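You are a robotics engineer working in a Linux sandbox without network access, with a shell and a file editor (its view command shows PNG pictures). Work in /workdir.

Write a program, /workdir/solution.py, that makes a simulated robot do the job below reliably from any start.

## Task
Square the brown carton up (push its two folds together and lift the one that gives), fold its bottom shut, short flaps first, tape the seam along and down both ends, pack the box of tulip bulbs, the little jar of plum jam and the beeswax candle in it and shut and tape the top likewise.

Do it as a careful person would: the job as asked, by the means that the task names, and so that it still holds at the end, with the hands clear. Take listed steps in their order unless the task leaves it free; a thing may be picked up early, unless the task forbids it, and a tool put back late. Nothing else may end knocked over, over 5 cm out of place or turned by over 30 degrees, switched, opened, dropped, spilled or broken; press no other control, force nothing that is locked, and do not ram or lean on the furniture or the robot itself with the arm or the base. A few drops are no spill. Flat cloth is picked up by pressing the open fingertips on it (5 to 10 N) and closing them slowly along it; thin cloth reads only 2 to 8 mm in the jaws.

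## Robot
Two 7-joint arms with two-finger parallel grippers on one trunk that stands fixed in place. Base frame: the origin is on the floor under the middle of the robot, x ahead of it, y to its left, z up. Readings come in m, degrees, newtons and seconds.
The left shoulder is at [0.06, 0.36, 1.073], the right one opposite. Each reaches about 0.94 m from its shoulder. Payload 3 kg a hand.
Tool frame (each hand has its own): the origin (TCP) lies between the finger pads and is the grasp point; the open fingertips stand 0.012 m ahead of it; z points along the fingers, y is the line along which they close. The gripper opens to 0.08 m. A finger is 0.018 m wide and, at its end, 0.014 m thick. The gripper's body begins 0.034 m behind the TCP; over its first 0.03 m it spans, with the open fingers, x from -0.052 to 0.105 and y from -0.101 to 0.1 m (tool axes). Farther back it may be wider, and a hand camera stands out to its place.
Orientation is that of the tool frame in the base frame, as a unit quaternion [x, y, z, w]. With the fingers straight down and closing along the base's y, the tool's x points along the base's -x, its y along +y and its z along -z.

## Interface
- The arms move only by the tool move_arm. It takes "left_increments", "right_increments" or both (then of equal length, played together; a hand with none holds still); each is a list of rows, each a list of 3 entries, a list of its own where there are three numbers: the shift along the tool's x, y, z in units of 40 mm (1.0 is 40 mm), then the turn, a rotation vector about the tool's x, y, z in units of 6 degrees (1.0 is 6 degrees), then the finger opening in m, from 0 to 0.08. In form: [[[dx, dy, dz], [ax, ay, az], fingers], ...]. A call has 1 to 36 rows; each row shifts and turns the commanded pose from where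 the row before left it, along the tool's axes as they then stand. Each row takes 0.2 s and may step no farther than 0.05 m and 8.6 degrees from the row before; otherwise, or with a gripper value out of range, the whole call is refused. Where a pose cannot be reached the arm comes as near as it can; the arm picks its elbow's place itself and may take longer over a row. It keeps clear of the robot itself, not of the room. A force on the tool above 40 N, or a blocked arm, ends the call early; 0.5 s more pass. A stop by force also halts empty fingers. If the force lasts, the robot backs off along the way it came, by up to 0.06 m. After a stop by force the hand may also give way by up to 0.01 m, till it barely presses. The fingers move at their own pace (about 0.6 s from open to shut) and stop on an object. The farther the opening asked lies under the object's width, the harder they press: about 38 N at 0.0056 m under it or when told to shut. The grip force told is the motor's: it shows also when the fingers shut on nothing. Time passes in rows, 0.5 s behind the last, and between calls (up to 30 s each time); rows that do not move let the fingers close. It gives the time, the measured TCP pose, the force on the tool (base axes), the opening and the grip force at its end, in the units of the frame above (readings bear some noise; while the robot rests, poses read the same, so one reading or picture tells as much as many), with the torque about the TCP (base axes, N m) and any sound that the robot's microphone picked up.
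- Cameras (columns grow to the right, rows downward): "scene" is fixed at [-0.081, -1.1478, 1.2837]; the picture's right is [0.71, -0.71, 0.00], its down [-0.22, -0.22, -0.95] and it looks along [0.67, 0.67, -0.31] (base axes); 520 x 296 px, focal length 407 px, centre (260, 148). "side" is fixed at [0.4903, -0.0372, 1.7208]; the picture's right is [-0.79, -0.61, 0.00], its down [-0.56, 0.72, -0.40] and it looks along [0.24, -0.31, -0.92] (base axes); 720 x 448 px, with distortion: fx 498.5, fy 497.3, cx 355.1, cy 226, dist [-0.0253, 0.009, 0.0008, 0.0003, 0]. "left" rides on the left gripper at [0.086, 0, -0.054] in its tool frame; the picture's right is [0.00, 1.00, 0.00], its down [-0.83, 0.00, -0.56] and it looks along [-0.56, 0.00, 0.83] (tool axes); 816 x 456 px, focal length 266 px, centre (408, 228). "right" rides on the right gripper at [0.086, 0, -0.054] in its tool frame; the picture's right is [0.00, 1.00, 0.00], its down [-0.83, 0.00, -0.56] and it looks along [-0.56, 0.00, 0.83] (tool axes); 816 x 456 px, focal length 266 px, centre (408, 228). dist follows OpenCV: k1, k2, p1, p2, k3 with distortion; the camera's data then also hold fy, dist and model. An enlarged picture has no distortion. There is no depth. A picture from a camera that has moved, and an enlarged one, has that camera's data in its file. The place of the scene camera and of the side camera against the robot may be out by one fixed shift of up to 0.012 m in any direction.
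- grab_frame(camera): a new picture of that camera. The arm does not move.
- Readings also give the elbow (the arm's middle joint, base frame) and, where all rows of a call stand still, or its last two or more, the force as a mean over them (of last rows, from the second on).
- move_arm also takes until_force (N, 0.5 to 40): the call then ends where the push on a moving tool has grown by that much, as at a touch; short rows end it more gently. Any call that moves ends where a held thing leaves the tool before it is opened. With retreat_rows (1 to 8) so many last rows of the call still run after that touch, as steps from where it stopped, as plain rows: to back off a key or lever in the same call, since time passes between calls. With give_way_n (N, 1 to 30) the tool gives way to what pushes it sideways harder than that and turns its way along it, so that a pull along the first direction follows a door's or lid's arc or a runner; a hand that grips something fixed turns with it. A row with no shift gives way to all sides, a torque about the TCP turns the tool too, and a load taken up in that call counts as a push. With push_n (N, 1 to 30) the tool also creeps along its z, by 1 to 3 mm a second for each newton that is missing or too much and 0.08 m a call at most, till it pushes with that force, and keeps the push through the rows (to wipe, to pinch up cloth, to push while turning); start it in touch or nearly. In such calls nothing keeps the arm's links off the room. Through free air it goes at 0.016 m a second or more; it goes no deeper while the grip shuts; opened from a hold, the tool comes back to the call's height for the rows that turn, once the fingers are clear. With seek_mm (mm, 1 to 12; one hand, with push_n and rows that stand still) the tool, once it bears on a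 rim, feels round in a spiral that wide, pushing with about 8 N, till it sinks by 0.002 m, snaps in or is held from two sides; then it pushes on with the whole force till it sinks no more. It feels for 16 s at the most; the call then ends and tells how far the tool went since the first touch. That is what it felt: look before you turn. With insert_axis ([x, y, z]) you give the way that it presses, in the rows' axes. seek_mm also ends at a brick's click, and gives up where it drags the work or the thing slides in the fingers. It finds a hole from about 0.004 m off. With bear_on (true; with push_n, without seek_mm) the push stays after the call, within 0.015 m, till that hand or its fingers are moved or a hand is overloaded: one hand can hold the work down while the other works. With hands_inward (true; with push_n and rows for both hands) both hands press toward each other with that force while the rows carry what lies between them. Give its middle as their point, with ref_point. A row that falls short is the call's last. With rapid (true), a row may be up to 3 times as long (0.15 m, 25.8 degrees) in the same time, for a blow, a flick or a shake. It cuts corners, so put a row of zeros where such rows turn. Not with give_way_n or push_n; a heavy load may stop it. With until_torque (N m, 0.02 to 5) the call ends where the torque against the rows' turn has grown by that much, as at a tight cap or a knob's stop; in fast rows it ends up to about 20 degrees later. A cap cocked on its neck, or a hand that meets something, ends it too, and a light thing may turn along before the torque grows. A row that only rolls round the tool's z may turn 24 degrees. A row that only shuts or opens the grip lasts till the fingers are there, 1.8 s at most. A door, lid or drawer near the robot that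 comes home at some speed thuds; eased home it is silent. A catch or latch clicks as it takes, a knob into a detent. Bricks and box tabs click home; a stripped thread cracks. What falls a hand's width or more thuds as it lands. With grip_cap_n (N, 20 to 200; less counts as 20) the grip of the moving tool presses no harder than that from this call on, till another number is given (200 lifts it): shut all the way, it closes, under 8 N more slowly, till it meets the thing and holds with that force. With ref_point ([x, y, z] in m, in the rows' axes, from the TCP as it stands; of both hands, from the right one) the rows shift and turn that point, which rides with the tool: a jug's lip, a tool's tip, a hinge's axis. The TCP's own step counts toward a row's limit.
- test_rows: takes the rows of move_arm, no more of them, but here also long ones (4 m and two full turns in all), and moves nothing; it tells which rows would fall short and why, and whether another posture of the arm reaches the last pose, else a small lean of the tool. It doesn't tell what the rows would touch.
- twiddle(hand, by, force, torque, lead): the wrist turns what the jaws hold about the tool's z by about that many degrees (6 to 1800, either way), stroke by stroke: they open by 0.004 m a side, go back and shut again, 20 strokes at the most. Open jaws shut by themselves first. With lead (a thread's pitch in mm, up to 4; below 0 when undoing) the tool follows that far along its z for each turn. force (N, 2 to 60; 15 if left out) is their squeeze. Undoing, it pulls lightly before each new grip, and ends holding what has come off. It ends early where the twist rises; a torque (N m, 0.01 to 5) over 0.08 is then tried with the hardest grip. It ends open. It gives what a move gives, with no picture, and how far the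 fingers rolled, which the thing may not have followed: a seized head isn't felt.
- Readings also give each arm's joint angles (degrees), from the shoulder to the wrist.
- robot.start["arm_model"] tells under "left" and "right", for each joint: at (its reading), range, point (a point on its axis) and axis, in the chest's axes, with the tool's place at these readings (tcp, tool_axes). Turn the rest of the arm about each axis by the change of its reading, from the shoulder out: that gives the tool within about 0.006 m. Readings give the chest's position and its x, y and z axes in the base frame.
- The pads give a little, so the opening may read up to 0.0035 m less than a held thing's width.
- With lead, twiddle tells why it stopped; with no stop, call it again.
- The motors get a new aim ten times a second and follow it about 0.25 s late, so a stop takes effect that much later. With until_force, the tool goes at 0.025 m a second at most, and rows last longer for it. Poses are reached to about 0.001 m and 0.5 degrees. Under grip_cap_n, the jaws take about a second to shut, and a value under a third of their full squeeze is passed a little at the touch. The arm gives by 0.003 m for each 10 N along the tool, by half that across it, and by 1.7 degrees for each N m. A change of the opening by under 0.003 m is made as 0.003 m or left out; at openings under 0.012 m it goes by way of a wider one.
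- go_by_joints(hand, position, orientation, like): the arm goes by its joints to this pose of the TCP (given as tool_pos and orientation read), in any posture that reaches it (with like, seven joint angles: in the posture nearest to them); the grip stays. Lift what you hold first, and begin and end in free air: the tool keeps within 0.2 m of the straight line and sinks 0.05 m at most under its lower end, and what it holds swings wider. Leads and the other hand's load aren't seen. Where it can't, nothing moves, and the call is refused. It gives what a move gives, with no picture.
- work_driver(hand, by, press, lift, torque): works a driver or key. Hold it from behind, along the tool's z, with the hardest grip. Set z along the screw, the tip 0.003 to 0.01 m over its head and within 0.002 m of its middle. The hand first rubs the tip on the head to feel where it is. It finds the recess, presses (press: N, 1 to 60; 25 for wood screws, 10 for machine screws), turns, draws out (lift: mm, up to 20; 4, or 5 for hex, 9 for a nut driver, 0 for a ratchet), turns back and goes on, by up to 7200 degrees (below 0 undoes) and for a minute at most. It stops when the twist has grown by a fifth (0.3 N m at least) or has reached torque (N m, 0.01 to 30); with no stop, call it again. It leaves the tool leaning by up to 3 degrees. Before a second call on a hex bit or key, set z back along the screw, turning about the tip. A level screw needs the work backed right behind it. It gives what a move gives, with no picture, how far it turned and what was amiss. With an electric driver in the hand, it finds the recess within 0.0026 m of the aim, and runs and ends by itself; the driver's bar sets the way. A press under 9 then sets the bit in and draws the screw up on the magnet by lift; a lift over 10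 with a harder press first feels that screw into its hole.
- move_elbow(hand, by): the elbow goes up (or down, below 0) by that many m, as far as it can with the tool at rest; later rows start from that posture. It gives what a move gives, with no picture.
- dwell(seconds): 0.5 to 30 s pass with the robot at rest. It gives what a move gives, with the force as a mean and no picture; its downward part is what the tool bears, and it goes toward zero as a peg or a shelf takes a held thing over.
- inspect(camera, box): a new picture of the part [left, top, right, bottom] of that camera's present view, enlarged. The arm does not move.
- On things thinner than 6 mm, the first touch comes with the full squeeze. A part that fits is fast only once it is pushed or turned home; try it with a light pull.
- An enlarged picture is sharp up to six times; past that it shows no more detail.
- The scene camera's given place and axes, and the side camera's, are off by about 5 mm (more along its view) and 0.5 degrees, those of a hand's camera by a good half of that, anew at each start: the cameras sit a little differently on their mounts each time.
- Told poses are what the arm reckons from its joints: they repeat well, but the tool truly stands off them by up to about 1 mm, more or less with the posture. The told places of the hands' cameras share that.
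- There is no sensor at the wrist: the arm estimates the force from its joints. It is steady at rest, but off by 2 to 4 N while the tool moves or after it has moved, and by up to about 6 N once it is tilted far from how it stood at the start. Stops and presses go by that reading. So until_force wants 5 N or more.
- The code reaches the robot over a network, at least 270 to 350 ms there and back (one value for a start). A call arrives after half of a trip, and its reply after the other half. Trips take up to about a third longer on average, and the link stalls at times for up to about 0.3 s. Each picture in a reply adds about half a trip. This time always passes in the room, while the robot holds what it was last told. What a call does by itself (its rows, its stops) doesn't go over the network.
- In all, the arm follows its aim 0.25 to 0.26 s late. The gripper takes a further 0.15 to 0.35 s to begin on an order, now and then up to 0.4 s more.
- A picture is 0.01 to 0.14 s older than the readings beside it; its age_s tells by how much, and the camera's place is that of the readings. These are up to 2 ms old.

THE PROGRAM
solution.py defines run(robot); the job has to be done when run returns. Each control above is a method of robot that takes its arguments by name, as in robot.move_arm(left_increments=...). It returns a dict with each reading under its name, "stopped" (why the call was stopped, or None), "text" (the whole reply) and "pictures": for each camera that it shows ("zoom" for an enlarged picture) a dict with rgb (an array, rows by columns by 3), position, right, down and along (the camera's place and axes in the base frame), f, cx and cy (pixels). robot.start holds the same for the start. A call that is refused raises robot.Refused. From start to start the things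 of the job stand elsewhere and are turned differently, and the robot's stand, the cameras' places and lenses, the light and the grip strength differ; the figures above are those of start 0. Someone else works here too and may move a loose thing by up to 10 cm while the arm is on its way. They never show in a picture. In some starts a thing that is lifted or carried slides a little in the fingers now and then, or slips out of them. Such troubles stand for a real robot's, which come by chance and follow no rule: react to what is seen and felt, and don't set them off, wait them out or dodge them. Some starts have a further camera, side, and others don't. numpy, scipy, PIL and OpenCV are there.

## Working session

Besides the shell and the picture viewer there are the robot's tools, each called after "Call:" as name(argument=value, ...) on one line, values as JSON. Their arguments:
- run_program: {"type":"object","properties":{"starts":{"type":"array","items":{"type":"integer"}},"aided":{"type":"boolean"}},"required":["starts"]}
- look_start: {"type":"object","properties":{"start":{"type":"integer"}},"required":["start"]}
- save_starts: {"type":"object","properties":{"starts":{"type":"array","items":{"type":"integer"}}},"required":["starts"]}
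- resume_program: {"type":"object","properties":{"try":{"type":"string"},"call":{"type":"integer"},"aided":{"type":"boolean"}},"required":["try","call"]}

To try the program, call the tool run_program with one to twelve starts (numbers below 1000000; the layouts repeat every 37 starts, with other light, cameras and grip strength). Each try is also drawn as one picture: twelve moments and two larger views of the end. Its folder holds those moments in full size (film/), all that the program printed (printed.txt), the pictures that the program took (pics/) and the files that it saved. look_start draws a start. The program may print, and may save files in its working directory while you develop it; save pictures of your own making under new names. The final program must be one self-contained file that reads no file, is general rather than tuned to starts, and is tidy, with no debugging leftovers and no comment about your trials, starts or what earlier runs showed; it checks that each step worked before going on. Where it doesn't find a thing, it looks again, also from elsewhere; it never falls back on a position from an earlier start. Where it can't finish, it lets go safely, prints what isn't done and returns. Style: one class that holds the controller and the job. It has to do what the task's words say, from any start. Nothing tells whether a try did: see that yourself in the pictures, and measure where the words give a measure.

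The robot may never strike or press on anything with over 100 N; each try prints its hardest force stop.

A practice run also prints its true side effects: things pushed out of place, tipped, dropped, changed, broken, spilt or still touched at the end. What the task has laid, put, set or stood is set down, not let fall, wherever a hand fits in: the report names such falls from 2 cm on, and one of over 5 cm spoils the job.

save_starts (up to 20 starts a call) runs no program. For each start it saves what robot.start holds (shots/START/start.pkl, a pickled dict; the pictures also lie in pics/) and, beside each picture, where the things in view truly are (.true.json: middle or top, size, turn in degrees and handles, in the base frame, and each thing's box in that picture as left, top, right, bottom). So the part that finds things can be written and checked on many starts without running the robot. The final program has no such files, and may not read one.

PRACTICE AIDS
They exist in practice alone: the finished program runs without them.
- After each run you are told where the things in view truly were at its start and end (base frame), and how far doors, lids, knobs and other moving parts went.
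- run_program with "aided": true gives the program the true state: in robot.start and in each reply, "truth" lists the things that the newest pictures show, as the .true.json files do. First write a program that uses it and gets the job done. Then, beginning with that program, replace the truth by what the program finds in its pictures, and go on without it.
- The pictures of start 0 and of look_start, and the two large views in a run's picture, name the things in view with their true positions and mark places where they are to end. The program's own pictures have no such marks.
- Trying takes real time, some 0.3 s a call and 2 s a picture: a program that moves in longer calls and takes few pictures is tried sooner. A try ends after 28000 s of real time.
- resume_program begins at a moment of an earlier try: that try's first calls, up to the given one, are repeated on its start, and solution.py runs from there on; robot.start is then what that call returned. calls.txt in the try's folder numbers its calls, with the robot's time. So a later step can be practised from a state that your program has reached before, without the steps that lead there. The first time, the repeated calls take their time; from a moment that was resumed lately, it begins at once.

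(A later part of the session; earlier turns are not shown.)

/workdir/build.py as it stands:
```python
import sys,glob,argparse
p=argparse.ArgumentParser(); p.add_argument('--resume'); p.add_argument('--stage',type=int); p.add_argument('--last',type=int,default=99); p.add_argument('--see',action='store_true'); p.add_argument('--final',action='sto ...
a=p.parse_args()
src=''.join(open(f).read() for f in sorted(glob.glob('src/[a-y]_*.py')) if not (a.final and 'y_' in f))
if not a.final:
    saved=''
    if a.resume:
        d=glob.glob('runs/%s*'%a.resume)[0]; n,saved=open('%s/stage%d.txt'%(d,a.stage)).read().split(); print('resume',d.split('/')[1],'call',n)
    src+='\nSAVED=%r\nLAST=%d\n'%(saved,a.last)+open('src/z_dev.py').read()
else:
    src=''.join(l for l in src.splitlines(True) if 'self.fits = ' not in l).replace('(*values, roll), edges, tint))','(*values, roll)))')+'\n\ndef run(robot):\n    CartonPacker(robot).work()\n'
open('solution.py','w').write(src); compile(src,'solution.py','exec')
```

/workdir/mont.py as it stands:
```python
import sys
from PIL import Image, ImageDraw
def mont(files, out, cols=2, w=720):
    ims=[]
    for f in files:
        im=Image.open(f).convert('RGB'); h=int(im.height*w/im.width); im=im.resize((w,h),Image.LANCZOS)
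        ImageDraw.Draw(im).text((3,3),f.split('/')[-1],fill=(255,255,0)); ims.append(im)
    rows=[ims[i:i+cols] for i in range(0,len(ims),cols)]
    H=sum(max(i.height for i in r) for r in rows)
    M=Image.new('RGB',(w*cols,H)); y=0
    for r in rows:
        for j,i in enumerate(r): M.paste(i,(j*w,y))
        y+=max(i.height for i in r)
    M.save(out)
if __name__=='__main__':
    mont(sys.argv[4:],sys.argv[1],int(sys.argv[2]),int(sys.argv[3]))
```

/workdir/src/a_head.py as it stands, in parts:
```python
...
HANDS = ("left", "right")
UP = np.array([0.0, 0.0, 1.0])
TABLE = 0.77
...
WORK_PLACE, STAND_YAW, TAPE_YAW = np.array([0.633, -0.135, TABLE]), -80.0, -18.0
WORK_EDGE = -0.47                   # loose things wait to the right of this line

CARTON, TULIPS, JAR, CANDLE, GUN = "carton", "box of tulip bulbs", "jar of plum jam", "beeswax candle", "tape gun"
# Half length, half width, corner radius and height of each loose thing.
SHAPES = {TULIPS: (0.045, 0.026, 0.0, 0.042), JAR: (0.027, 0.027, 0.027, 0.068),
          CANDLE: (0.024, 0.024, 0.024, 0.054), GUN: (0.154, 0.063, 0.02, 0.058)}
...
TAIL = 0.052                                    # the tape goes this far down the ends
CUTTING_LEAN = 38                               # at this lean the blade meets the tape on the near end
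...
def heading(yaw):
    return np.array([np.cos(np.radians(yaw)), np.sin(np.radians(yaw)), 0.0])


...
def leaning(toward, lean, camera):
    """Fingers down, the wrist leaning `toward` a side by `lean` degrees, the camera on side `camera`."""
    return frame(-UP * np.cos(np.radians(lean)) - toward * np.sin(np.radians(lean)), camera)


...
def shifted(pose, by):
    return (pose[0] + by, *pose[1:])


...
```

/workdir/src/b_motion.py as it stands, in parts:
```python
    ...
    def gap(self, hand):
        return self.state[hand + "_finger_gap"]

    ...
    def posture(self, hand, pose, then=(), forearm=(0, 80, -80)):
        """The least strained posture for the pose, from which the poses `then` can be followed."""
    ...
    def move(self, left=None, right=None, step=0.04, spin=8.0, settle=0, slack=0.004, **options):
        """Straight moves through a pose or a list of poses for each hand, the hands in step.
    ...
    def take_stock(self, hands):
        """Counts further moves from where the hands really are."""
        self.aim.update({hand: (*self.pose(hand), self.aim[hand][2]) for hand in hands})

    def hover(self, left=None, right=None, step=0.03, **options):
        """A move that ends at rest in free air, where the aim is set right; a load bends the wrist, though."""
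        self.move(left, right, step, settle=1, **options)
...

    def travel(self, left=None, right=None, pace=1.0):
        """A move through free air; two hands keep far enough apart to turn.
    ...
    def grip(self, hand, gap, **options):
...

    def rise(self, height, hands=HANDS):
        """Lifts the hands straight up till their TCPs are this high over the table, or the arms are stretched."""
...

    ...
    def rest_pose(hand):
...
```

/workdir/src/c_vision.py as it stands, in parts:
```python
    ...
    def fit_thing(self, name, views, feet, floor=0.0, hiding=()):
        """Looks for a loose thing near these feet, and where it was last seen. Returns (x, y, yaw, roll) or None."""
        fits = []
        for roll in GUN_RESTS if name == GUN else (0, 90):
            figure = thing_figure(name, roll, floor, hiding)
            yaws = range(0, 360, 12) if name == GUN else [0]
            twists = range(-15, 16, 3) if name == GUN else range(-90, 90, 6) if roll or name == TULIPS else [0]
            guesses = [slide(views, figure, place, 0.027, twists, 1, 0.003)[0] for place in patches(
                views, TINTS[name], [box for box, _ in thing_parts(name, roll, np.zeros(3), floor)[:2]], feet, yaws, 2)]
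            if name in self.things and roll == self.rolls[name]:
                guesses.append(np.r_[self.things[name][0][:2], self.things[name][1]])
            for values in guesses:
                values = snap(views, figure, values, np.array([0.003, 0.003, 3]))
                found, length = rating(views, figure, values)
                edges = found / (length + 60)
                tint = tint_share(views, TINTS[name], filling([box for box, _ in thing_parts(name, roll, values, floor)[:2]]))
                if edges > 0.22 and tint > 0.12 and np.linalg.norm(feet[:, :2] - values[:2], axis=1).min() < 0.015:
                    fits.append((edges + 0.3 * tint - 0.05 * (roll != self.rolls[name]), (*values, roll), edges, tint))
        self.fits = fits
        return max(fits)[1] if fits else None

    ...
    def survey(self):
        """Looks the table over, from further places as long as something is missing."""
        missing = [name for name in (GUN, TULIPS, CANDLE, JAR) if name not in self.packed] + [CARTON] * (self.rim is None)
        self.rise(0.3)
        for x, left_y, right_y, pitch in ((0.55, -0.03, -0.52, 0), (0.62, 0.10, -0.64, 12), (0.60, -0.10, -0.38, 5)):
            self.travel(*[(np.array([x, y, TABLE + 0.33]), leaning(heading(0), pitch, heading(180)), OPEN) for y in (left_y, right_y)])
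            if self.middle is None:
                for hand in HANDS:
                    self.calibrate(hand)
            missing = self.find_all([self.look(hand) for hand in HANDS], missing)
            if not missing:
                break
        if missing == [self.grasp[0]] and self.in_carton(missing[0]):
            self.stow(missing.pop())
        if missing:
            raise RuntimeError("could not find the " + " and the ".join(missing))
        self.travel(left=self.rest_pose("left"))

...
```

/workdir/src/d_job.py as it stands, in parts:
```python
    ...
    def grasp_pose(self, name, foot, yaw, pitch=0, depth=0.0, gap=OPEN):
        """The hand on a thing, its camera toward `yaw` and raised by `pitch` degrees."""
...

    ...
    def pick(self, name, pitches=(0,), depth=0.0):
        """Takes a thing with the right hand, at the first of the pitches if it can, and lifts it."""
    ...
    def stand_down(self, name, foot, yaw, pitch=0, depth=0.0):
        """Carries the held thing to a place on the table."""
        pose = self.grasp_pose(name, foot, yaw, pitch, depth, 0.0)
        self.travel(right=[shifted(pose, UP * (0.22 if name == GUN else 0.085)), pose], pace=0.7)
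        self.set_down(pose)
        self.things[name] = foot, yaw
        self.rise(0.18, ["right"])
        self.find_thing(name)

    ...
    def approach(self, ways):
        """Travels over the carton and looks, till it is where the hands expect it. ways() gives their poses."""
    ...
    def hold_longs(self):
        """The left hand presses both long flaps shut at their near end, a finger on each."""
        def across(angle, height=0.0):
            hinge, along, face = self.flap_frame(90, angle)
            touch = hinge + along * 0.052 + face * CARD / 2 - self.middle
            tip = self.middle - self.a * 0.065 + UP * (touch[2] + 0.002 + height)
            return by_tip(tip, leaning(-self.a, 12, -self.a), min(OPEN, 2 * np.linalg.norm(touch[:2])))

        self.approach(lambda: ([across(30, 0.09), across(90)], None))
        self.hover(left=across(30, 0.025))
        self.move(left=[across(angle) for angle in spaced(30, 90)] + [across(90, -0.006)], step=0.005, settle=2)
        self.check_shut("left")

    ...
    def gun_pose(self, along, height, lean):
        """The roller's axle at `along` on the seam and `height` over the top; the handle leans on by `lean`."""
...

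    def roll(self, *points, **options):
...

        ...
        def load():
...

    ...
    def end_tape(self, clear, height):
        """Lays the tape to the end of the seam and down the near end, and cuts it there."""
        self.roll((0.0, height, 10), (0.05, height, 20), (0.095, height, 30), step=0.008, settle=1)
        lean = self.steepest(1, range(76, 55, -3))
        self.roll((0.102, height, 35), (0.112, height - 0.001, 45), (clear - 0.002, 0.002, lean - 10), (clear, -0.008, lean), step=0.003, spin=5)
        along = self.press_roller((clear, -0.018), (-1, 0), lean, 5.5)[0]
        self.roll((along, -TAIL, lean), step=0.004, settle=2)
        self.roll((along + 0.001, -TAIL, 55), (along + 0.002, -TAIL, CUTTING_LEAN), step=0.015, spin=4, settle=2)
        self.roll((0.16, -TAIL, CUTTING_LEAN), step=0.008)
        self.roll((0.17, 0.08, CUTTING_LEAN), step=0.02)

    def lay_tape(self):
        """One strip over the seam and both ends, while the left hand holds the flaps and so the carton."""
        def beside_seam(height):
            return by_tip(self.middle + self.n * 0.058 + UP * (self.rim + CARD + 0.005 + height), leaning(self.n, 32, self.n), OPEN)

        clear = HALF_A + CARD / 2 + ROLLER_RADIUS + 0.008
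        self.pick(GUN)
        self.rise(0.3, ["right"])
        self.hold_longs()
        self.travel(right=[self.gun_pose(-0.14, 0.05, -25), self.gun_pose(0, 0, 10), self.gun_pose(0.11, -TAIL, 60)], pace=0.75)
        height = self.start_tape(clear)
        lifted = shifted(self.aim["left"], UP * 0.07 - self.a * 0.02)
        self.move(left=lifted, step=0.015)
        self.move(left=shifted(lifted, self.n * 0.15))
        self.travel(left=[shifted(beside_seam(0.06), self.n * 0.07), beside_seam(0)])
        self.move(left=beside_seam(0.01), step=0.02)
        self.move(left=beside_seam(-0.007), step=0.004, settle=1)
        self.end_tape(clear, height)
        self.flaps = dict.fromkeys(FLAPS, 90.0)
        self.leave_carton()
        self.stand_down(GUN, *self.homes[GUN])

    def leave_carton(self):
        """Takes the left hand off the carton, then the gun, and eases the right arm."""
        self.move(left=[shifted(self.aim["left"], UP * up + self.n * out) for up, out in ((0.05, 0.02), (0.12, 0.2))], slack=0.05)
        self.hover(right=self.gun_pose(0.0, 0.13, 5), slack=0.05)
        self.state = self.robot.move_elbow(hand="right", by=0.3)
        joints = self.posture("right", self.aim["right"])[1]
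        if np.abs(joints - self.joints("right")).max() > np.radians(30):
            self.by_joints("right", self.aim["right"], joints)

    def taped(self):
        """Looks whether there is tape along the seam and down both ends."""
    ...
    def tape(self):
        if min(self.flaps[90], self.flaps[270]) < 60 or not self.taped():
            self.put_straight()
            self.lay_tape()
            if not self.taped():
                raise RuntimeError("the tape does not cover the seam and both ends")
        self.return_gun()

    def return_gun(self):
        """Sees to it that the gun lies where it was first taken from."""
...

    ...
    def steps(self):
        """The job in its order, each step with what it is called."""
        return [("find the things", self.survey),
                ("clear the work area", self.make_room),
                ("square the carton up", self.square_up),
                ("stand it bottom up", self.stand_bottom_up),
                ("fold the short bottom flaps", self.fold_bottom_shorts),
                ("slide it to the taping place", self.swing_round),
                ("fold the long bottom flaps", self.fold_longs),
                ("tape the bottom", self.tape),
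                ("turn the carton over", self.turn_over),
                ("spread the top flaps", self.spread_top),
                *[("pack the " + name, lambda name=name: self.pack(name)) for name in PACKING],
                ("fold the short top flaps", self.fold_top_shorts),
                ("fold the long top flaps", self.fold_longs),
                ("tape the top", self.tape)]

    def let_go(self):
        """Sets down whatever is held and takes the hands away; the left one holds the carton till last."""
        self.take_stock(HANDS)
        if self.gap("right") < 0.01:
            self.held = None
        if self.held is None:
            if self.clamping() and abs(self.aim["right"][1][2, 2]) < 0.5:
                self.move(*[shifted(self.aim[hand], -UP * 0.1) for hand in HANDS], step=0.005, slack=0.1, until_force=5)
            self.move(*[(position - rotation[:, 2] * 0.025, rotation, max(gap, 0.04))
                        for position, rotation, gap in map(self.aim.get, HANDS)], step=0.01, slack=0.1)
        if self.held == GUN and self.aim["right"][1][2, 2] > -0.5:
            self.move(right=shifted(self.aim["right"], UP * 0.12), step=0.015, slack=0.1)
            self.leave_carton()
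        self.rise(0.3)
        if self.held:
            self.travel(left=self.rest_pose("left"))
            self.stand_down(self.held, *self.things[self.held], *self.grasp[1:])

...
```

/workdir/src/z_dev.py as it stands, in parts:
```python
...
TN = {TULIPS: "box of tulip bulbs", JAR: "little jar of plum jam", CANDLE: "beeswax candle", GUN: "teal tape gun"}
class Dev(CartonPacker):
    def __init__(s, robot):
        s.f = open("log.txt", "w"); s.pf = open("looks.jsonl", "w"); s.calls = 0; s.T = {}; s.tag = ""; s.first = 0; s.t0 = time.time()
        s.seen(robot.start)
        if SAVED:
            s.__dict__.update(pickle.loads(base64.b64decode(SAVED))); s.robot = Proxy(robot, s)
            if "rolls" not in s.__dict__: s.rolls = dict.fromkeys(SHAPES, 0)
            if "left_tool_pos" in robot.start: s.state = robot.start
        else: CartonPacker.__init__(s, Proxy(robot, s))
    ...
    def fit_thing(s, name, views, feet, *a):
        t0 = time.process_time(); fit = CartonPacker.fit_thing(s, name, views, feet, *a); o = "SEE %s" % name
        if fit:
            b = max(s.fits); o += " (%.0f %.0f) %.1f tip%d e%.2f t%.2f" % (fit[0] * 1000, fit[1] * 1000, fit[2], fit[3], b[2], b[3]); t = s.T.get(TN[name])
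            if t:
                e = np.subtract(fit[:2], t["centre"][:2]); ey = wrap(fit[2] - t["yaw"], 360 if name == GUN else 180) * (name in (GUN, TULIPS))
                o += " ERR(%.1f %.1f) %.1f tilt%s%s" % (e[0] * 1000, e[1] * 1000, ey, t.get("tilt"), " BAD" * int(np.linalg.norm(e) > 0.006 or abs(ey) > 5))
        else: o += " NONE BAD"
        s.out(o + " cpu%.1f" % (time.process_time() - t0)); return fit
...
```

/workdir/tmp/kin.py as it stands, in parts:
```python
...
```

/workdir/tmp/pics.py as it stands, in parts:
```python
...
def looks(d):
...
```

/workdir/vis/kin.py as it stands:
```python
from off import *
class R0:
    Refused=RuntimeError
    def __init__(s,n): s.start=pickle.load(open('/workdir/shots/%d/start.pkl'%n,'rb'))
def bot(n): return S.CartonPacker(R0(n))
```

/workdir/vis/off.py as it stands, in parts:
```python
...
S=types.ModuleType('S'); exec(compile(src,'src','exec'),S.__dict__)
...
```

```bash
cd /workdir/vis && cat > reach.py <<'E'
from kin import *
b=bot(14); sh=b.arms['right']['point'][0]; print(sh)
for z in (0.80,0.9):
  for lean in (0,15,30,45,60,75):
    out=[]
    for cam in (180,90):
        best=0
        for r in np.arange(0.7,1.1,0.01):
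            p=np.array([sh[0]+r,sh[1],z]); R=S.leaning(S.heading(180),lean,S.heading(cam)+S.UP*(cam==180)*np.sin(np.radians(lean))*-1 if False else S.heading(cam))
            st=b.posture('right',(p,R,0.08))[0]
            if st<2.5: best=r
        out.append(round(best+sh[0],2))
    print(z,lean,out)
E
OMP_NUM_THREADS=1 python3 reach.py; python3 - <<'E'
import json,glob
for n in (14,5,8):
    for f in glob.glob('/workdir/shots/%d/pics/*side*.true.json'%n)+glob.glob('/workdir/shots/%d/pics/*scene*.true.json'%n):
        d=json.load(open(f)); d=d['things'] if isinstance(d,dict) else d
        for t in d:
            if 'carton' not in t['name'] : print(n,t['name'],t.get('centre'),t.get('size'),t.get('yaw'))
        break
E
```

```text
[ 0.1 -0.4  1.1]
0.8 0 [np.float64(0.86), np.float64(0.86)]
0.8 15 [np.float64(0.91), np.float64(0.91)]
0.8 30 [np.float64(0.94), np.float64(0.94)]
0.8 45 [np.float64(0.96), np.float64(0.96)]
0.8 60 [np.float64(0.96), np.float64(0.95)]
0.8 75 [np.float64(0.93), np.float64(0.93)]
0.9 0 [np.float64(0.86), np.float64(0.86)]
0.9 15 [np.float64(0.91), np.float64(0.91)]
0.9 30 [np.float64(0.95), np.float64(0.95)]
0.9 45 [np.float64(0.98), np.float64(0.98)]
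0.9 60 [np.float64(0.98), np.float64(0.98)]
0.9 75 [np.float64(0.97), np.float64(0.97)]
14 box of tulip bulbs [0.638, 0.021, 0.791] [0.09, 0.052, 0.042] 17.0
14 little jar of plum jam [0.69, -0.545, 0.804] [0.054, 0.054, 0.068] -90.0
14 beeswax candle [0.73, -0.05, 0.797] [0.048, 0.048, 0.054] -90.0
14 checked napkin [0.969, 0.066, 0.807] None None
5 box of tulip bulbs [0.613, -0.105, 0.791] [0.09, 0.052, 0.042] -45.0
5 little jar of plum jam [0.685, -0.587, 0.804] [0.054, 0.054, 0.068] -74.0
5 beeswax candle [0.753, -0.065, 0.797] [0.048, 0.048, 0.054] -94.0
5 checked napkin [0.969, 0.016, 0.807] None None
8 box of tulip bulbs [0.595, 0.016, 0.791] [0.09, 0.052, 0.042] -40.0
8 little jar of plum jam [0.69, -0.545, 0.804] [0.054, 0.054, 0.068] -90.0
8 beeswax candle [0.73, -0.05, 0.797] [0.048, 0.048, 0.054] -90.0
8 arm rest board [0.635, -0.475, 0.66] [0.13, 0.3, 0.02] 180.0
```

```bash
cd /workdir && python3 - <<'E'
import json,glob
L=[json.loads(l) for l in open('runs/085_start14/looks.jsonl')]
P=sorted(glob.glob('runs/085_start14/pics/*.png'))
print(len(L),len(P)); 
for l,p in list(zip(L,P[len(P)-len(L):])):
    if 393<=l['n']<=406: print(l['n'],l['cam'],l['who'],p)
E
```

```text
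137 141
393 scene ['attempt', 'let_go'] runs/085_start14/pics/442_scene.png
397 left ['view_carton', 'find_carton'] runs/085_start14/pics/446_left.png
398 right ['view_carton', 'find_carton'] runs/085_start14/pics/447_right.png
401 left ['attempt', 'survey'] runs/085_start14/pics/450_left.png
402 right ['attempt', 'survey'] runs/085_start14/pics/451_right.png
404 left ['attempt', 'survey'] runs/085_start14/pics/453_left.png
405 right ['attempt', 'survey'] runs/085_start14/pics/454_right.png
```

```bash
cd /workdir && python3 mont.py tmp/m.png 2 700 runs/085_start14/pics/442_scene.png runs/085_start14/pics/447_right.png runs/085_start14/pics/451_right.png runs/085_start14/pics/453_left.png
```

```text
(no output)
```

View /workdir/tmp/m.png

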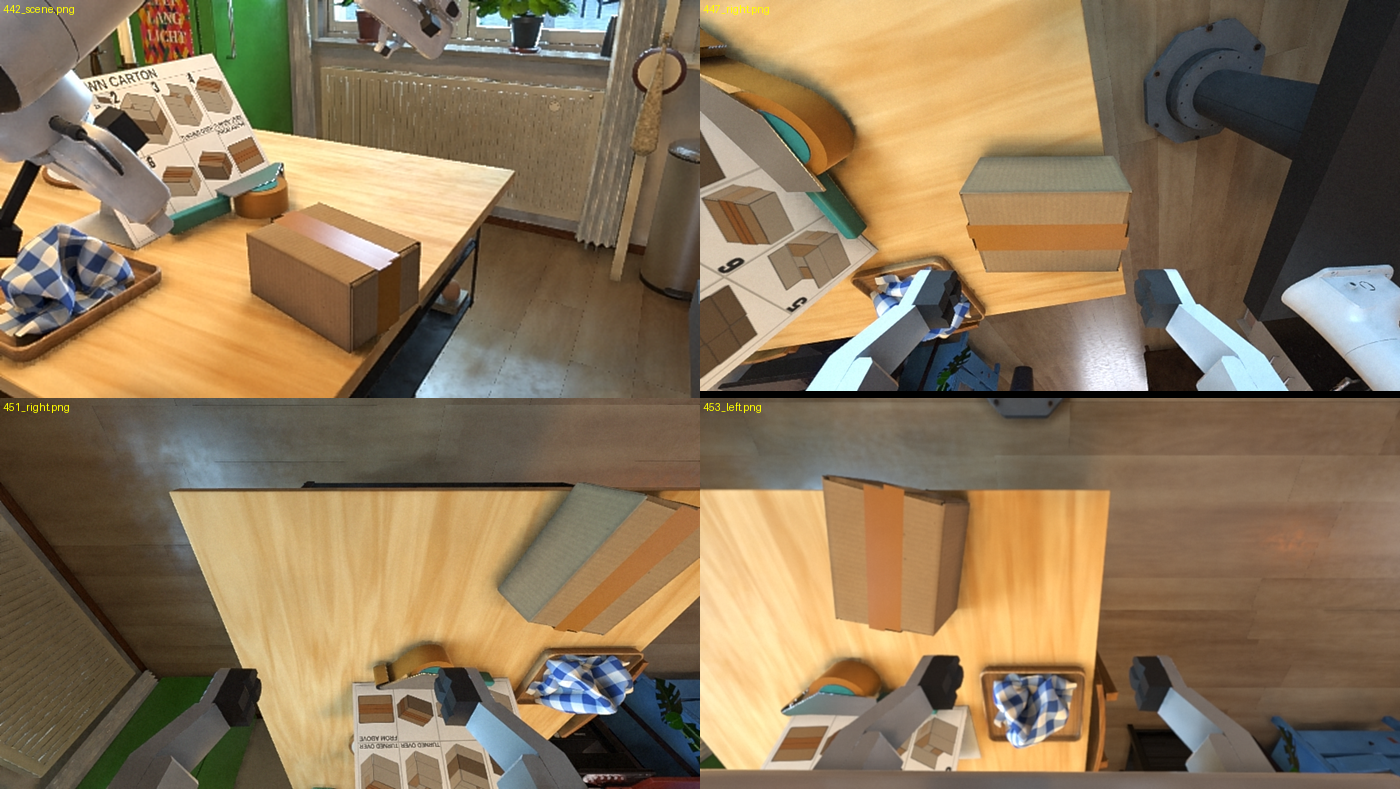

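```bash
cd /workdir && for n in 5 15 18; do echo == $n; awk '/=== stage (7|15) /{p=1} /=== stage (8|16)|=== end/{p=0} p' runs/085_start$n/log.txt | grep -E "^#|err right" | sed 's/ HELD.*//;s/ TXT.*//;s/ F([-0-9 ]*)//' | awk '/^#/{l=$1" "$3" "$5" "$6" "$7} /err right/{i=index($0,"deg"); print l, substr($0,i+4)} /GOBY/{print}' | grep -v press_roller | cut -c1-140 | head -$([ $n = 5 ] && echo 30 || echo 0); grep -h GOBY runs/085_start$n/log.txt | cut -c1-150; done; grep -n -i "gun" shots/*/pics/*.true.json -l | head -2; python3 - <<'E'
import json,glob
import numpy as np
H=[]
for n in range(37):
    for f in glob.glob('/workdir/shots/%d/pics/*.true.json'%n):
        d=json.load(open(f)); d=d['things'] if isinstance(d,dict) else d
        g=[t for t in d if 'gun' in t['name']]
        if g: H.append(g[0]['centre'][:2]+[g[0]['yaw']]); break
H=np.array(H); print(len(H),H.min(0),H.max(0))
E
```

```text
== 5
#129 travel>swing p(678 -748 958) [-22.7, 32.5, -12.8, 94.0, 25.3, 42.2, -51.6]
#131 pick>reach_for p(677 -749 850) [-24.0, 42.7, -10.3, 93.8, 30.9, 32.9, -56.7]
#135 lay_tape>pick p(691 -749 801) [-25.0, 49.7, -8.3, 89.1, 31.8, 29.8, -57.3]
#143 travel>swing p(853 -207 1132) [-5.6, 46.2, 6.4, 59.8, 72.4, 76.8, 102.8]
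#162 start_tape>roll p(704 -161 1124) [-3.5, 12.8, 9.4, 110.1, 85.1, 60.5, 61.3]
#168 end_tape>roll p(479 -91 1115) [5.7, -24.0, 18.0, 151.4, 115.3, 47.6, 19.3]
#177 end_tape>roll p(365 -55 962) [17.3, -10.5, 22.5, 170.3, 162.0, 68.3, -66.5]
#178 end_tape>roll p(440 -77 1044) [18.0, -19.5, 11.2, 158.0, 130.9, 46.7, -5.8]
#182 lay_tape>leave_carton p(643 -139 1244) [20.0, -4.3, -10.8, 116.1, 81.9, 57.8, 68.9]
#184 travel>swing p(687 -749 1020) [-11.3, 32.0, -27.7, 88.6, 31.6, 51.6, -52.6]
#185 stand_down>set_down p(686 -749 830) [-15.3, 47.8, -20.5, 90.4, 43.3, 35.3, -63.1]
#191 travel>swing p(662 -11 1106) [18.6, -3.8, -7.7, 117.4, -0.6, 66.4, -62.0]
#195 travel>swing p(760 -176 1037) [14.7, 34.0, -0.1, 74.8, 0.2, 71.2, -149.0]
#197 travel>swing p(490 -96 1037) [37.6, -5.2, -6.0, 129.9, -0.8, 55.0, 48.8]
#325 travel>swing p(683 -749 958) [-51.6, 34.5, 21.4, 93.3, -2.5, 40.2, -35.2]
#327 pick>reach_for p(681 -748 850) [-49.7, 44.1, 18.8, 94.7, -3.9, 28.8, -35.9]
#331 lay_tape>pick p(694 -750 801) [-47.4, 51.3, 17.2, 89.6, -4.7, 26.6, -35.8]
#339 travel>swing p(872 -198 1063) [-16.6, 59.2, 32.3, 53.6, 50.5, 67.9, 104.3]
#359 start_tape>roll p(717 -152 1053) [-37.0, 29.3, 50.4, 109.0, 73.2, 45.4, 57.3]
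#365 end_tape>roll p(492 -86 1046) [-38.8, -25.3, 60.2, 152.4, 125.6, 64.4, 15.6]
#374 end_tape>roll p(375 -52 891) [-31.4, 21.5, 57.6, 163.9, 149.3, 72.6, -89.5]
#375 end_tape>roll p(450 -74 974) [-35.4, -13.9, 63.5, 157.7, 137.2, 61.2, -10.1]
#379 lay_tape>leave_carton p(656 -134 1173) [-30.5, 2.4, 40.2, 117.6, 85.7, 56.9, 60.4]
#381 t940 leave_carton>by_joints GOBY [  9.   2.   0. 117.  87.  58.  61.] [-11.1, 2.0, 20.3, 117.6, 86.4, 57.8, 60.4]
#382 travel>swing p(686 -749 1022) [-29.6, 28.8, -4.8, 89.7, 16.1, 48.2, -44.1]
#383 stand_down>set_down p(685 -749 830) [-31.8, 45.0, -0.8, 92.5, 21.0, 29.3, -51.3]
#389 travel>swing p(673 -4 1038) [-4.4, 3.3, 15.7, 119.2, -0.7, 58.2, -62.2]
#393 travel>swing p(773 -169 968) [-1.5, 42.4, 23.5, 74.3, -17.0, 66.6, -140.3]
#395 travel>swing p(503 -90 967) [23.8, 3.1, 7.6, 131.4, -1.0, 45.4, 48.4]
#381 t940 leave_carton>by_joints GOBY [  9.   2.   0. 117.  87.  58.  61.] [-11.1, 2.0, 20.3, 117.6, 86.4, 57.8, 60.4]
== 15
#176 t464 leave_carton>by_joints GOBY [  9.  -4.   0. 116.  83.  57.  69.] [10.4, -4.1, -1.5, 116.0, 82.4, 57.2, 69.6]
#380 t970 leave_carton>by_joints GOBY [  9.   1.   0. 118.  87.  59.  60.] [-3.4, 1.2, 12.7, 118.4, 86.1, 58.5, 60.7]
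== 18
shots/19/pics/000_left.true.json
shots/19/pics/000_right.true.json
3 [ 0.731 -0.725  0.   ] [ 0.744 -0.666  6.   ]
```

```bash
cd /workdir && python3 - <<'E'
import re
def sub(f,a,b):
    s=open(f).read(); assert s.count(a)==1,(f,a,s.count(a)); open(f,'w').write(s.replace(a,b))
J='src/d_job.py'
sub('src/a_head.py','''WORK_EDGE = -0.47 ''','''TURN_PLACE = np.array([0.70, -0.36, TABLE])     # here the gun is turned nose down
WORK_EDGE = -0.47 ''')
sub(J,'''        self.travel(right=[shifted(pose, UP * (0.22 if name == GUN else 0.085)), pose], pace=0.7)''','''        self.travel(right=[shifted(pose, UP * 0.085), pose], pace=0.7)''')
sub(J,'''        self.approach(lambda: ([across(30, 0.09), across(90)], None))''','''        self.approach(lambda: ([across(30, 0.09), across(90)], self.rest_pose("right")))''')
sub(J,'''        self.pick(GUN)
        self.rise(0.3, ["right"])
        self.hold_longs()
        self.travel(right=[self.gun_pose(-0.14, 0.05, -25), self.gun_pose(0, 0, 10), self.gun_pose(0.11, -TAIL, 60)], pace=0.75)
''','''        self.hold_longs()
        self.pick(GUN)
        way = self.gun_way(0)[1:] + [self.gun_pose(-0.14, 0.04, -25)]
        self.travel(right=way + [self.gun_pose(0, 0, 10), self.gun_pose(0.11, -TAIL, 60)], pace=0.6)
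        self.hover(right=way[1:], step=0.025, spin=6)
''')
sub(J,'''        self.leave_carton()
        self.stand_down(GUN, *self.homes[GUN])

    def leave_carton(self):
        """Takes the left hand off the carton, then the gun, and eases the right arm."""
        self.move(left=[shifted(self.aim["left"], UP * up + self.n * out) for up, out in ((0.05, 0.02), (0.12, 0.2))], slack=0.05)
        self.hover(right=self.gun_pose(0.0, 0.13, 5), slack=0.05)
''','''        self.leave_carton()

    def gun_way(self, lean):
        """The gun's way from its home to beside the carton, low over the table: level at first, then turning nose down."""
        level = [shifted(self.grasp_pose(GUN, *place, gap=0.0), UP * 0.085) for place in (self.homes[GUN], (TURN_PLACE, 0))]
        return level + [shifted(self.gun_pose(-0.12, 0.04, lean), -self.n * 0.19)]

    def leave_carton(self):
        """Takes the left hand off the carton, carries the gun home and eases the right arm."""
        self.move(left=[shifted(self.aim["left"], UP * up + self.n * out) for up, out in ((0.05, 0.02), (0.12, 0.2))], slack=0.05)
        self.hover(right=self.gun_way(CUTTING_LEAN)[::-1], step=0.025, spin=6, slack=0.03)
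        self.stand_down(GUN, *self.homes[GUN])
''')
sub(J,'''        self.roll((0.17, 0.08, CUTTING_LEAN), step=0.02)''','''        self.roll((0.165, 0.05, CUTTING_LEAN), step=0.02)''')
sub(J,'''                raise RuntimeError("the tape does not cover the seam and both ends")
        self.return_gun()
''','''                raise RuntimeError("the tape does not cover the seam and both ends")
''')
sub(J,'''            self.pick(GUN)
            self.rise(0.25, ["right"])
            self.stand_down(GUN, home, home_yaw)''','''            self.pick(GUN)
            self.stand_down(GUN, home, home_yaw)''')
sub(J,'''                ("tape the bottom", self.tape),
''','''                ("tape the bottom", self.tape),
                ("put the tape gun aside", self.return_gun),
''')
sub(J,'''                ("tape the top", self.tape)]''','''                ("tape the top", self.tape),
                ("put the tape gun back", self.return_gun)]''')
sub(J,'''        self.take_stock(HANDS)
        if self.gap("right") < 0.01:''','''        self.take_stock(HANDS)
        self.grip("right", self.aim["right"][2], settle=4)
        if self.gap("right") < 0.01:''')
sub('src/c_vision.py','''((0.55, -0.03, -0.52, 0), (0.62, 0.10, -0.64, 12), (0.60, -0.10, -0.38, 5))''','''((0.55, -0.03, -0.52, 0), (0.70, -0.08, -0.42, -20), (0.62, 0.10, -0.64, 12))''')
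E
grep -h "^SEE [bjt]" runs/08[05]*/log.txt | grep -v "SEE tape \[" | grep " e0" | sed -E 's/SEE (tape gun|box|jar|bees)[a-z ]*.* e([0-9.]+) t([0-9.]+).*/\1 \2 \3/' | sed 's/tape gun/gun/' | python3 -c "
import sys,numpy as np,collections
D=collections.defaultdict(list)
for l in sys.stdin:
    a=l.split(); D[a[0]].append((float(a[1]),float(a[2])))
for k,v in D.items(): v=np.array(v); print(k,len(v),np.sort(v[:,0])[:12],np.median(v[:,0]),np.sort(v[:,1])[:6])
"
```

```text
gun 79 [0.24 0.25 0.25 0.25 0.26 0.37 0.38 0.38 0.38 0.39 0.39 0.39] 0.52 [0.17 0.19 0.2  0.21 0.23 0.5 ]
box 74 [0.4  0.48 0.51 0.52 0.52 0.52 0.54 0.54 0.55 0.56 0.56 0.56] 0.6 [0.21 0.24 0.27 0.28 0.29 0.3 ]
bees 64 [0.4  0.43 0.46 0.48 0.49 0.5  0.5  0.5  0.5  0.51 0.51 0.51] 0.53 [0.31 0.33 0.35 0.35 0.36 0.43]
jar 37 [0.32 0.33 0.35 0.36 0.37 0.37 0.37 0.37 0.39 0.4  0.4  0.4 ] 0.43 [0.29 0.3  0.3  0.3  0.31 0.31]
```

```bash
cd /workdir && sed -i 's/if edges > 0.22 and tint/if edges > 0.28 and tint/' src/c_vision.py && python3 - <<'E'
s=open('build.py').read()
s=s.replace("p.add_argument('--see',action='store_true');","p.add_argument('--first',type=int);")
s=s.replace("""src+='\\nSAVED=%r\\nLAST=%d\\n'%(saved,a.last)""","""src+='\\nSAVED=%r\\nLAST=%d\\nFIRST=%r\\n'%(saved,a.last,a.first)""")
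open('build.py','w').write(s)
s=open('src/z_dev.py').read()
s=s.replace("""            if "rolls" not in s.__dict__: s.rolls = dict.fromkeys(SHAPES, 0)
""","""            if FIRST is not None: s.first = FIRST
""")
open('src/z_dev.py','w').write(s)
E
python3 build.py --resume 085_start15 --stage 7 --last 9
```

```text
resume 085_start15 call 119
```

Call:
resume_program(try="085_start15", call=119, aided=true)

```text
start 15: the program ran to its end; ended at 514 s after 74 calls; force stops 0; side effects: none; picture: runs/086_start15/film.png
truly, at the start (base frame, m): brown carton middle [0.69, -0.28, 0.772], turned -90.0 degrees; box of tulip bulbs middle [0.629, -0.051, 0.791], turned 131.0 degrees; brown carton inside top [0.648, -0.28, 0.843], turned -90.0 degrees; little jar of plum jam middle [0.69, -0.595, 0.804], turned -90.0 degrees; beeswax candle middle [0.73, -0.1, 0.797], turned -90.0 degrees; brown carton back bottom flap middle [0.607, -0.42, 0.781], turned to 0.0 degrees (shut 90.0, open 0.0); brown carton right bottom flap middle [0.611, -0.45, 0.774], turned to -0.0 degrees (shut 90.0, open 0.0); brown carton front bottom flap middle [0.607, -0.28, 0.772], turned to 0.0 degrees (shut 90.0, open 0.0); brown carton left bottom flap middle [0.611, -0.25, 0.778], turned to 0.0 degrees (shut 90.0, open 0.0); brown carton back wall middle [0.69, -0.42, 0.781], turned to 178.0 degrees (shut 90.0, open 0.0); brown carton left wall middle [0.69, -0.25, 0.778], turned to 2.0 degrees (shut 90.0, open 0.0); checked napkin middle [0.969, 0.016, 0.807], its own corners [[1.05, -0.079, 0.783], [0.895, 0.055, 0.775], [1.008, 0.097, 0.775], [1.03, 0.073, 0.775]], 23% lying open; brown carton right wall middle [0.69, -0.45, 0.774], turned to 2.0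 degrees (shut 90.0, open 0.0); brown carton left top flap middle [0.77, -0.25, 0.778], turned to 0.0 degrees (shut 90.0, open 0.0); brown carton front top flap middle [0.774, -0.28, 0.772], turned to 0.0 degrees (shut 90.0, open 0.0); linen tray middle [0.99, 0.015, 0.781], turned -90.0 degrees
truly, at the end (base frame, m): brown carton middle [0.606, -0.206, 0.889], turned -16.0 degrees; box of tulip bulbs middle [0.59, -0.591, 0.791], turned 135.0 degrees; brown carton inside top [0.626, -0.137, 0.931], turned -16.0 degrees; little jar of plum jam middle [0.69, -0.595, 0.804], turned -90.0 degrees; beeswax candle middle [0.791, -0.591, 0.797], turned -165.0 degrees; brown carton front bottom flap middle [0.616, -0.172, 0.937], turned to 90.2 degrees (shut 90.0, open 0.0); brown carton left bottom flap middle [0.565, -0.121, 0.933], turned to 89.9 degrees (shut 90.0, open 0.0); brown carton right bottom flap middle [0.693, -0.154, 0.933], turned to 89.9 degrees (shut 90.0, open 0.0); brown carton front top flap middle [0.607, -0.205, 0.805], turned to 1.4 degrees (shut 90.0, open 0.0); brown carton back bottom flap middle [0.642, -0.104, 0.937], turned to 90.2 degrees (shut 90.0, open 0.0); brown carton left wall middle [0.531, -0.11, 0.889], turned to 87.3 degrees (shut 90.0, open 0.0); brown carton right wall middle [0.727, -0.165, 0.889], turned to 87.3 degrees (shut 90.0, open 0.0); teal tape gun middle [0.733, -0.725, 0.799], turned -1.0 degrees
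truly, parts that move: brown carton back bottom flap turns from 90 (shut) to 0 (open) degrees: 0 at the start, -3.7 to 90.3 on the way, 90.2 at the end; brown carton right bottom flap turns from 90 (shut) to 0 (open) degrees: -0 at the start, -0 to 132.3 on the way, 89.9 at the end; brown carton front bottom flap turns from 90 (shut) to 0 (open) degrees: 0 at the start, -0.3 to 90.4 on the way, 90.2 at the end; brown carton left bottom flap turns from 90 (shut) to 0 (open) degrees: 0 at the start, 0 to 132.6 on the way, 89.9 at the end; brown carton back wall turns from 90 (shut) to 0 (open) degrees: 178 at the start, 45 to 178 on the way, 92.7 at the end; brown carton left wall turns from 90 (shut) to 0 (open) degrees: 2 at the start, 2 to 135 on the way, 87.3 at the end; brown carton right wall turns from 90 (shut) to 0 (open) degrees: 2 at the start, 2 to 135 on the way, 87.3 at the end; brown carton left top flap turns from 90 (shut) to 0 (open) degrees: 0 at the start, 0 to 0 on the way, 0 at the end
```

```bash
cd /workdir && grep -E "^#|err right|SEE tape \[" runs/086_start15/log.txt | sed 's/ >> .*//;s/h([-0-9 ]*)//;s/ G[0-9]* T(.*//;s/approached as far as the arm can: //' | grep -v "press_roller\| t-1 " | awk 'NR<=22 || NR>=38' | cut -c1-150 | grep -v "^   err" | head -44;  grep -A1 "leave_carton" runs/086_start15/log.txt | grep "err right"; grep -A1 "lay_tape" runs/086_start15/log.txt | grep "err right"
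```

```text
#120 t312 travel>swing |L p(561 -113 1086) F(2 -1 -1) g79.8 |R p(531 -481 1100) F(-1 -1 0) g79.8
#123 t316 lay_tape>hold_longs |L p(563 -116 1021) F(1 -0 -0) g79.8
#124 t321 lay_tape>hold_longs |L p(563 -117 953) F(1 -0 9) g40.7
#125 t324 travel>swing |R p(695 -744 960) F(1 1 1) g61.1
#127 t329 pick>reach_for |R p(696 -740 849) F(1 1 1) g61.1
#129 t338 pick>reach_for |R p(696 -741 802) F(-0 -0 1) g61.1
#130 t341 pick>grip |R p(696 -742 801) F(-1 1 2) g27.1
#131 t343 lay_tape>pick |R p(710 -741 801) F(1 2 1) g27.1
#132 t344 pick>grip |R p(711 -741 801) F(1 3 0) g22.1
#133 t346 lay_tape>pick |R p(710 -742 886) F(-1 0 -6) g22.1 HELD(-27 16 11)t0
#134 t351 travel>swing |R p(670 -378 886) F(0 -1 -3) g22.1 HELD(-28 17 11)t0
#135 t358 tape>lay_tape |R p(856 -214 1122) F(2 1 -3) g22.1 HELD(-28 19 10)t90
#139 t361 start_tape>roll |R p(868 -218 1084) F(5 2 -2) g22.1 HELD(-28 18 9)t90
#157 t407 travel>swing |L p(670 -10 1016) F(1 -0 -0) g80.0 HELD(-28 18 10)t90
#158 t409 tape>lay_tape |L p(648 -76 965) F(2 0 1) g80.0 HELD(-28 18 10)t90
#159 t411 tape>lay_tape |L p(647 -76 954) F(0 -0 10) g80.0 HELD(-28 18 10)t90
#160 t419 end_tape>roll |R p(482 -91 1114) F(4 3 8) g21.8 TXT heard: rip, rip, rip, rip, rip HELD(-29 17 11)t90
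#162 t427 end_tape>roll |R p(399 -63 1063) F(5 2 -2) g22.1 HELD(-29 17 10)t90
#163 t433 end_tape>roll |R p(360 -50 1005) F(3 2 -1) g22.1 HELD(-28 17 10)t90
#170 t449 end_tape>roll |R p(370 -51 960) F(-2 5 -2) g22.1 TXT heard: rip HELD(-28 17 11)t90
#171 t452 end_tape>roll |R p(444 -76 1042) F(0 2 -1) g22.1 TXT heard: snap HELD(-28 17 10)t89
#172 t454 end_tape>roll |R p(401 -62 1042) F(3 4 0) g22.1 HELD(-28 17 11)t90
#173 t456 end_tape>roll |R p(396 -60 1144) F(2 3 -3) g22.1 HELD(-28 17 10)t90
#174 t459 lay_tape>leave_carton |L p(710 114 1069) F(0 -1 0) g80.0 HELD(-29 18 10)t90
#175 t467 lay_tape>leave_carton |R p(680 -448 884) F(-0 0 -4) g22.1 HELD(-27 15 11)t1
#176 t471 lay_tape>leave_carton |R p(709 -739 885) F(0 1 -4) g22.1 HELD(-26 16 11)t1
#177 t474 travel>swing |R p(703 -742 885) F(-1 2 -5) g22.1 HELD(-26 16 12)t1
#178 t476 stand_down>set_down |R p(704 -741 830) F(-0 2 -4) g22.1 HELD(-26 16 11)t1
#179 t479 stand_down>set_down |R p(704 -742 802) F(-1 2 -2) g22.1 STOP row 9 (right hand): the force on the tool changed by as much as was asked; the 
#180 t480 set_down>grip |R p(704 -741 802) F(0 1 2) g35.9
#181 t482 stand_down>rise |R p(705 -741 950) F(-1 0 1) g35.9
#183 t488 lay_tape>leave_carton
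#184 t489 view_carton>rise |R p(706 -740 1047) F(1 2 -1) g35.9
#185 t493 travel>swing |L p(668 -14 1107) F(2 -0 -1) g80.0 |R p(587 -259 1106) F(1 -0 -1) g80.0
#188 t500 travel>swing |L p(450 300 1101) F(2 -1 0) g80.0
#189 t504 travel>swing |R p(763 -177 1037) F(-0 -0 -1) g80.0
#191 t510 travel>swing |R p(495 -98 1036) F(1 -0 1) g80.0
SEE tape [0.65 0.74 0.68 0.78] 
#193 t514 travel>swing |L p(450 300 1100) F(2 -1 0) g80.0 |R p(530 -479 1100) F(1 0 -0) g80.0
   err right [ 5.6  1.8 -0.1] 0.34 deg [7.2, 57.4, -52.8, 85.2, 67.2, 53.9, -66.0]
   err right [0.7 0.1 1.4] 0.31 deg [-28.9, 51.0, -2.3, 86.5, 21.9, 28.6, -47.7]
   err right [-0.4  0.1  0.5] 0.46 deg [-2.5, 46.3, 0.2, 60.7, 77.1, 77.6, 101.3]
   err right [ 5.6  1.8 -0.1] 0.34 deg [7.2, 57.4, -52.8, 85.2, 67.2, 53.9, -66.0]
```

```bash
cd /workdir && cat > src/y_probe.py <<'E'

    _steps = steps

    def steps(self):
        seed = int(abs(self.robot.start["pictures"]["scene"]["position"][0]) * 1e6) % 100000
        rng = np.random.default_rng(seed + SEED)

        def make(k):
            done = []
            def step():
                if done:
                    return self.return_gun()
                done.append(1)
                self.travel(*map(self.rest_pose, HANDS))
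                self.pick(GUN)
                back = k % 2
                way = self.gun_way(CUTTING_LEAN if back else 0) + [self.gun_pose(0.05, 0.05, 38) if back else self.gun_pose(-0.14, 0.04, -25)]
                u = rng.uniform(*RANGE)
                self.travel(right=way[1:], pace=0.6)
                def at(u):
                    u = min(max(u, 0), 2.999); i = int(u); f = u - i
                    return way[i][0] + (way[i + 1][0] - way[i][0]) * f, Slerp([0, 1], Rotation.from_matrix([way[i][1], way[i + 1][1]]))(f).as_matrix(), 0.0
                if back:
                    self.hover(right=way[2:], step=0.03)
                    pre = [way[i] for i in (2, 1) if i > u] + [at(u)]
                else:
                    pre = [way[i] for i in (2,) if i < u] + [at(u)]
                self.held = None
                self.move(right=pre + [(*at(u + (-0.25 if back else 0.25))[:2], 0.06)], step=0.025, spin=6, settle=3)
                t = self.T[TN[GUN]]
                self.out("DROP", "back" if back else "out", "%.2f" % u)
                raise RuntimeError("staged drop")
            return step
        return self._steps()[:7] + [("drop %d" % k, make(k)) for k in range(4)]
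SEED, RANGE = 0, (1.3, 2.6)
E
python3 - <<'E'
s=open('/workdir/src/z_dev.py').read()
s=s.replace('''" ERR(%.1f %.1f) %.1f tilt%s%s" % (e[0] * 1000, e[1] * 1000, ey, t.get("tilt"),''','''" ERR(%.1f %.1f) %.1f tilt%s z%.0f%s" % (e[0] * 1000, e[1] * 1000, ey, t.get("tilt"), t["centre"][2] * 1000 - 770,''')
s=s.replace('''        else: o += " NONE BAD"''','''        else: t = s.T.get(TN[name], {}); o += " NONE BAD true %s y%s t%s" % (t.get("centre"), t.get("yaw"), t.get("tilt"))''')
open('/workdir/src/z_dev.py','w').write(s)
E
python3 build.py
```

```text
(no output)
```

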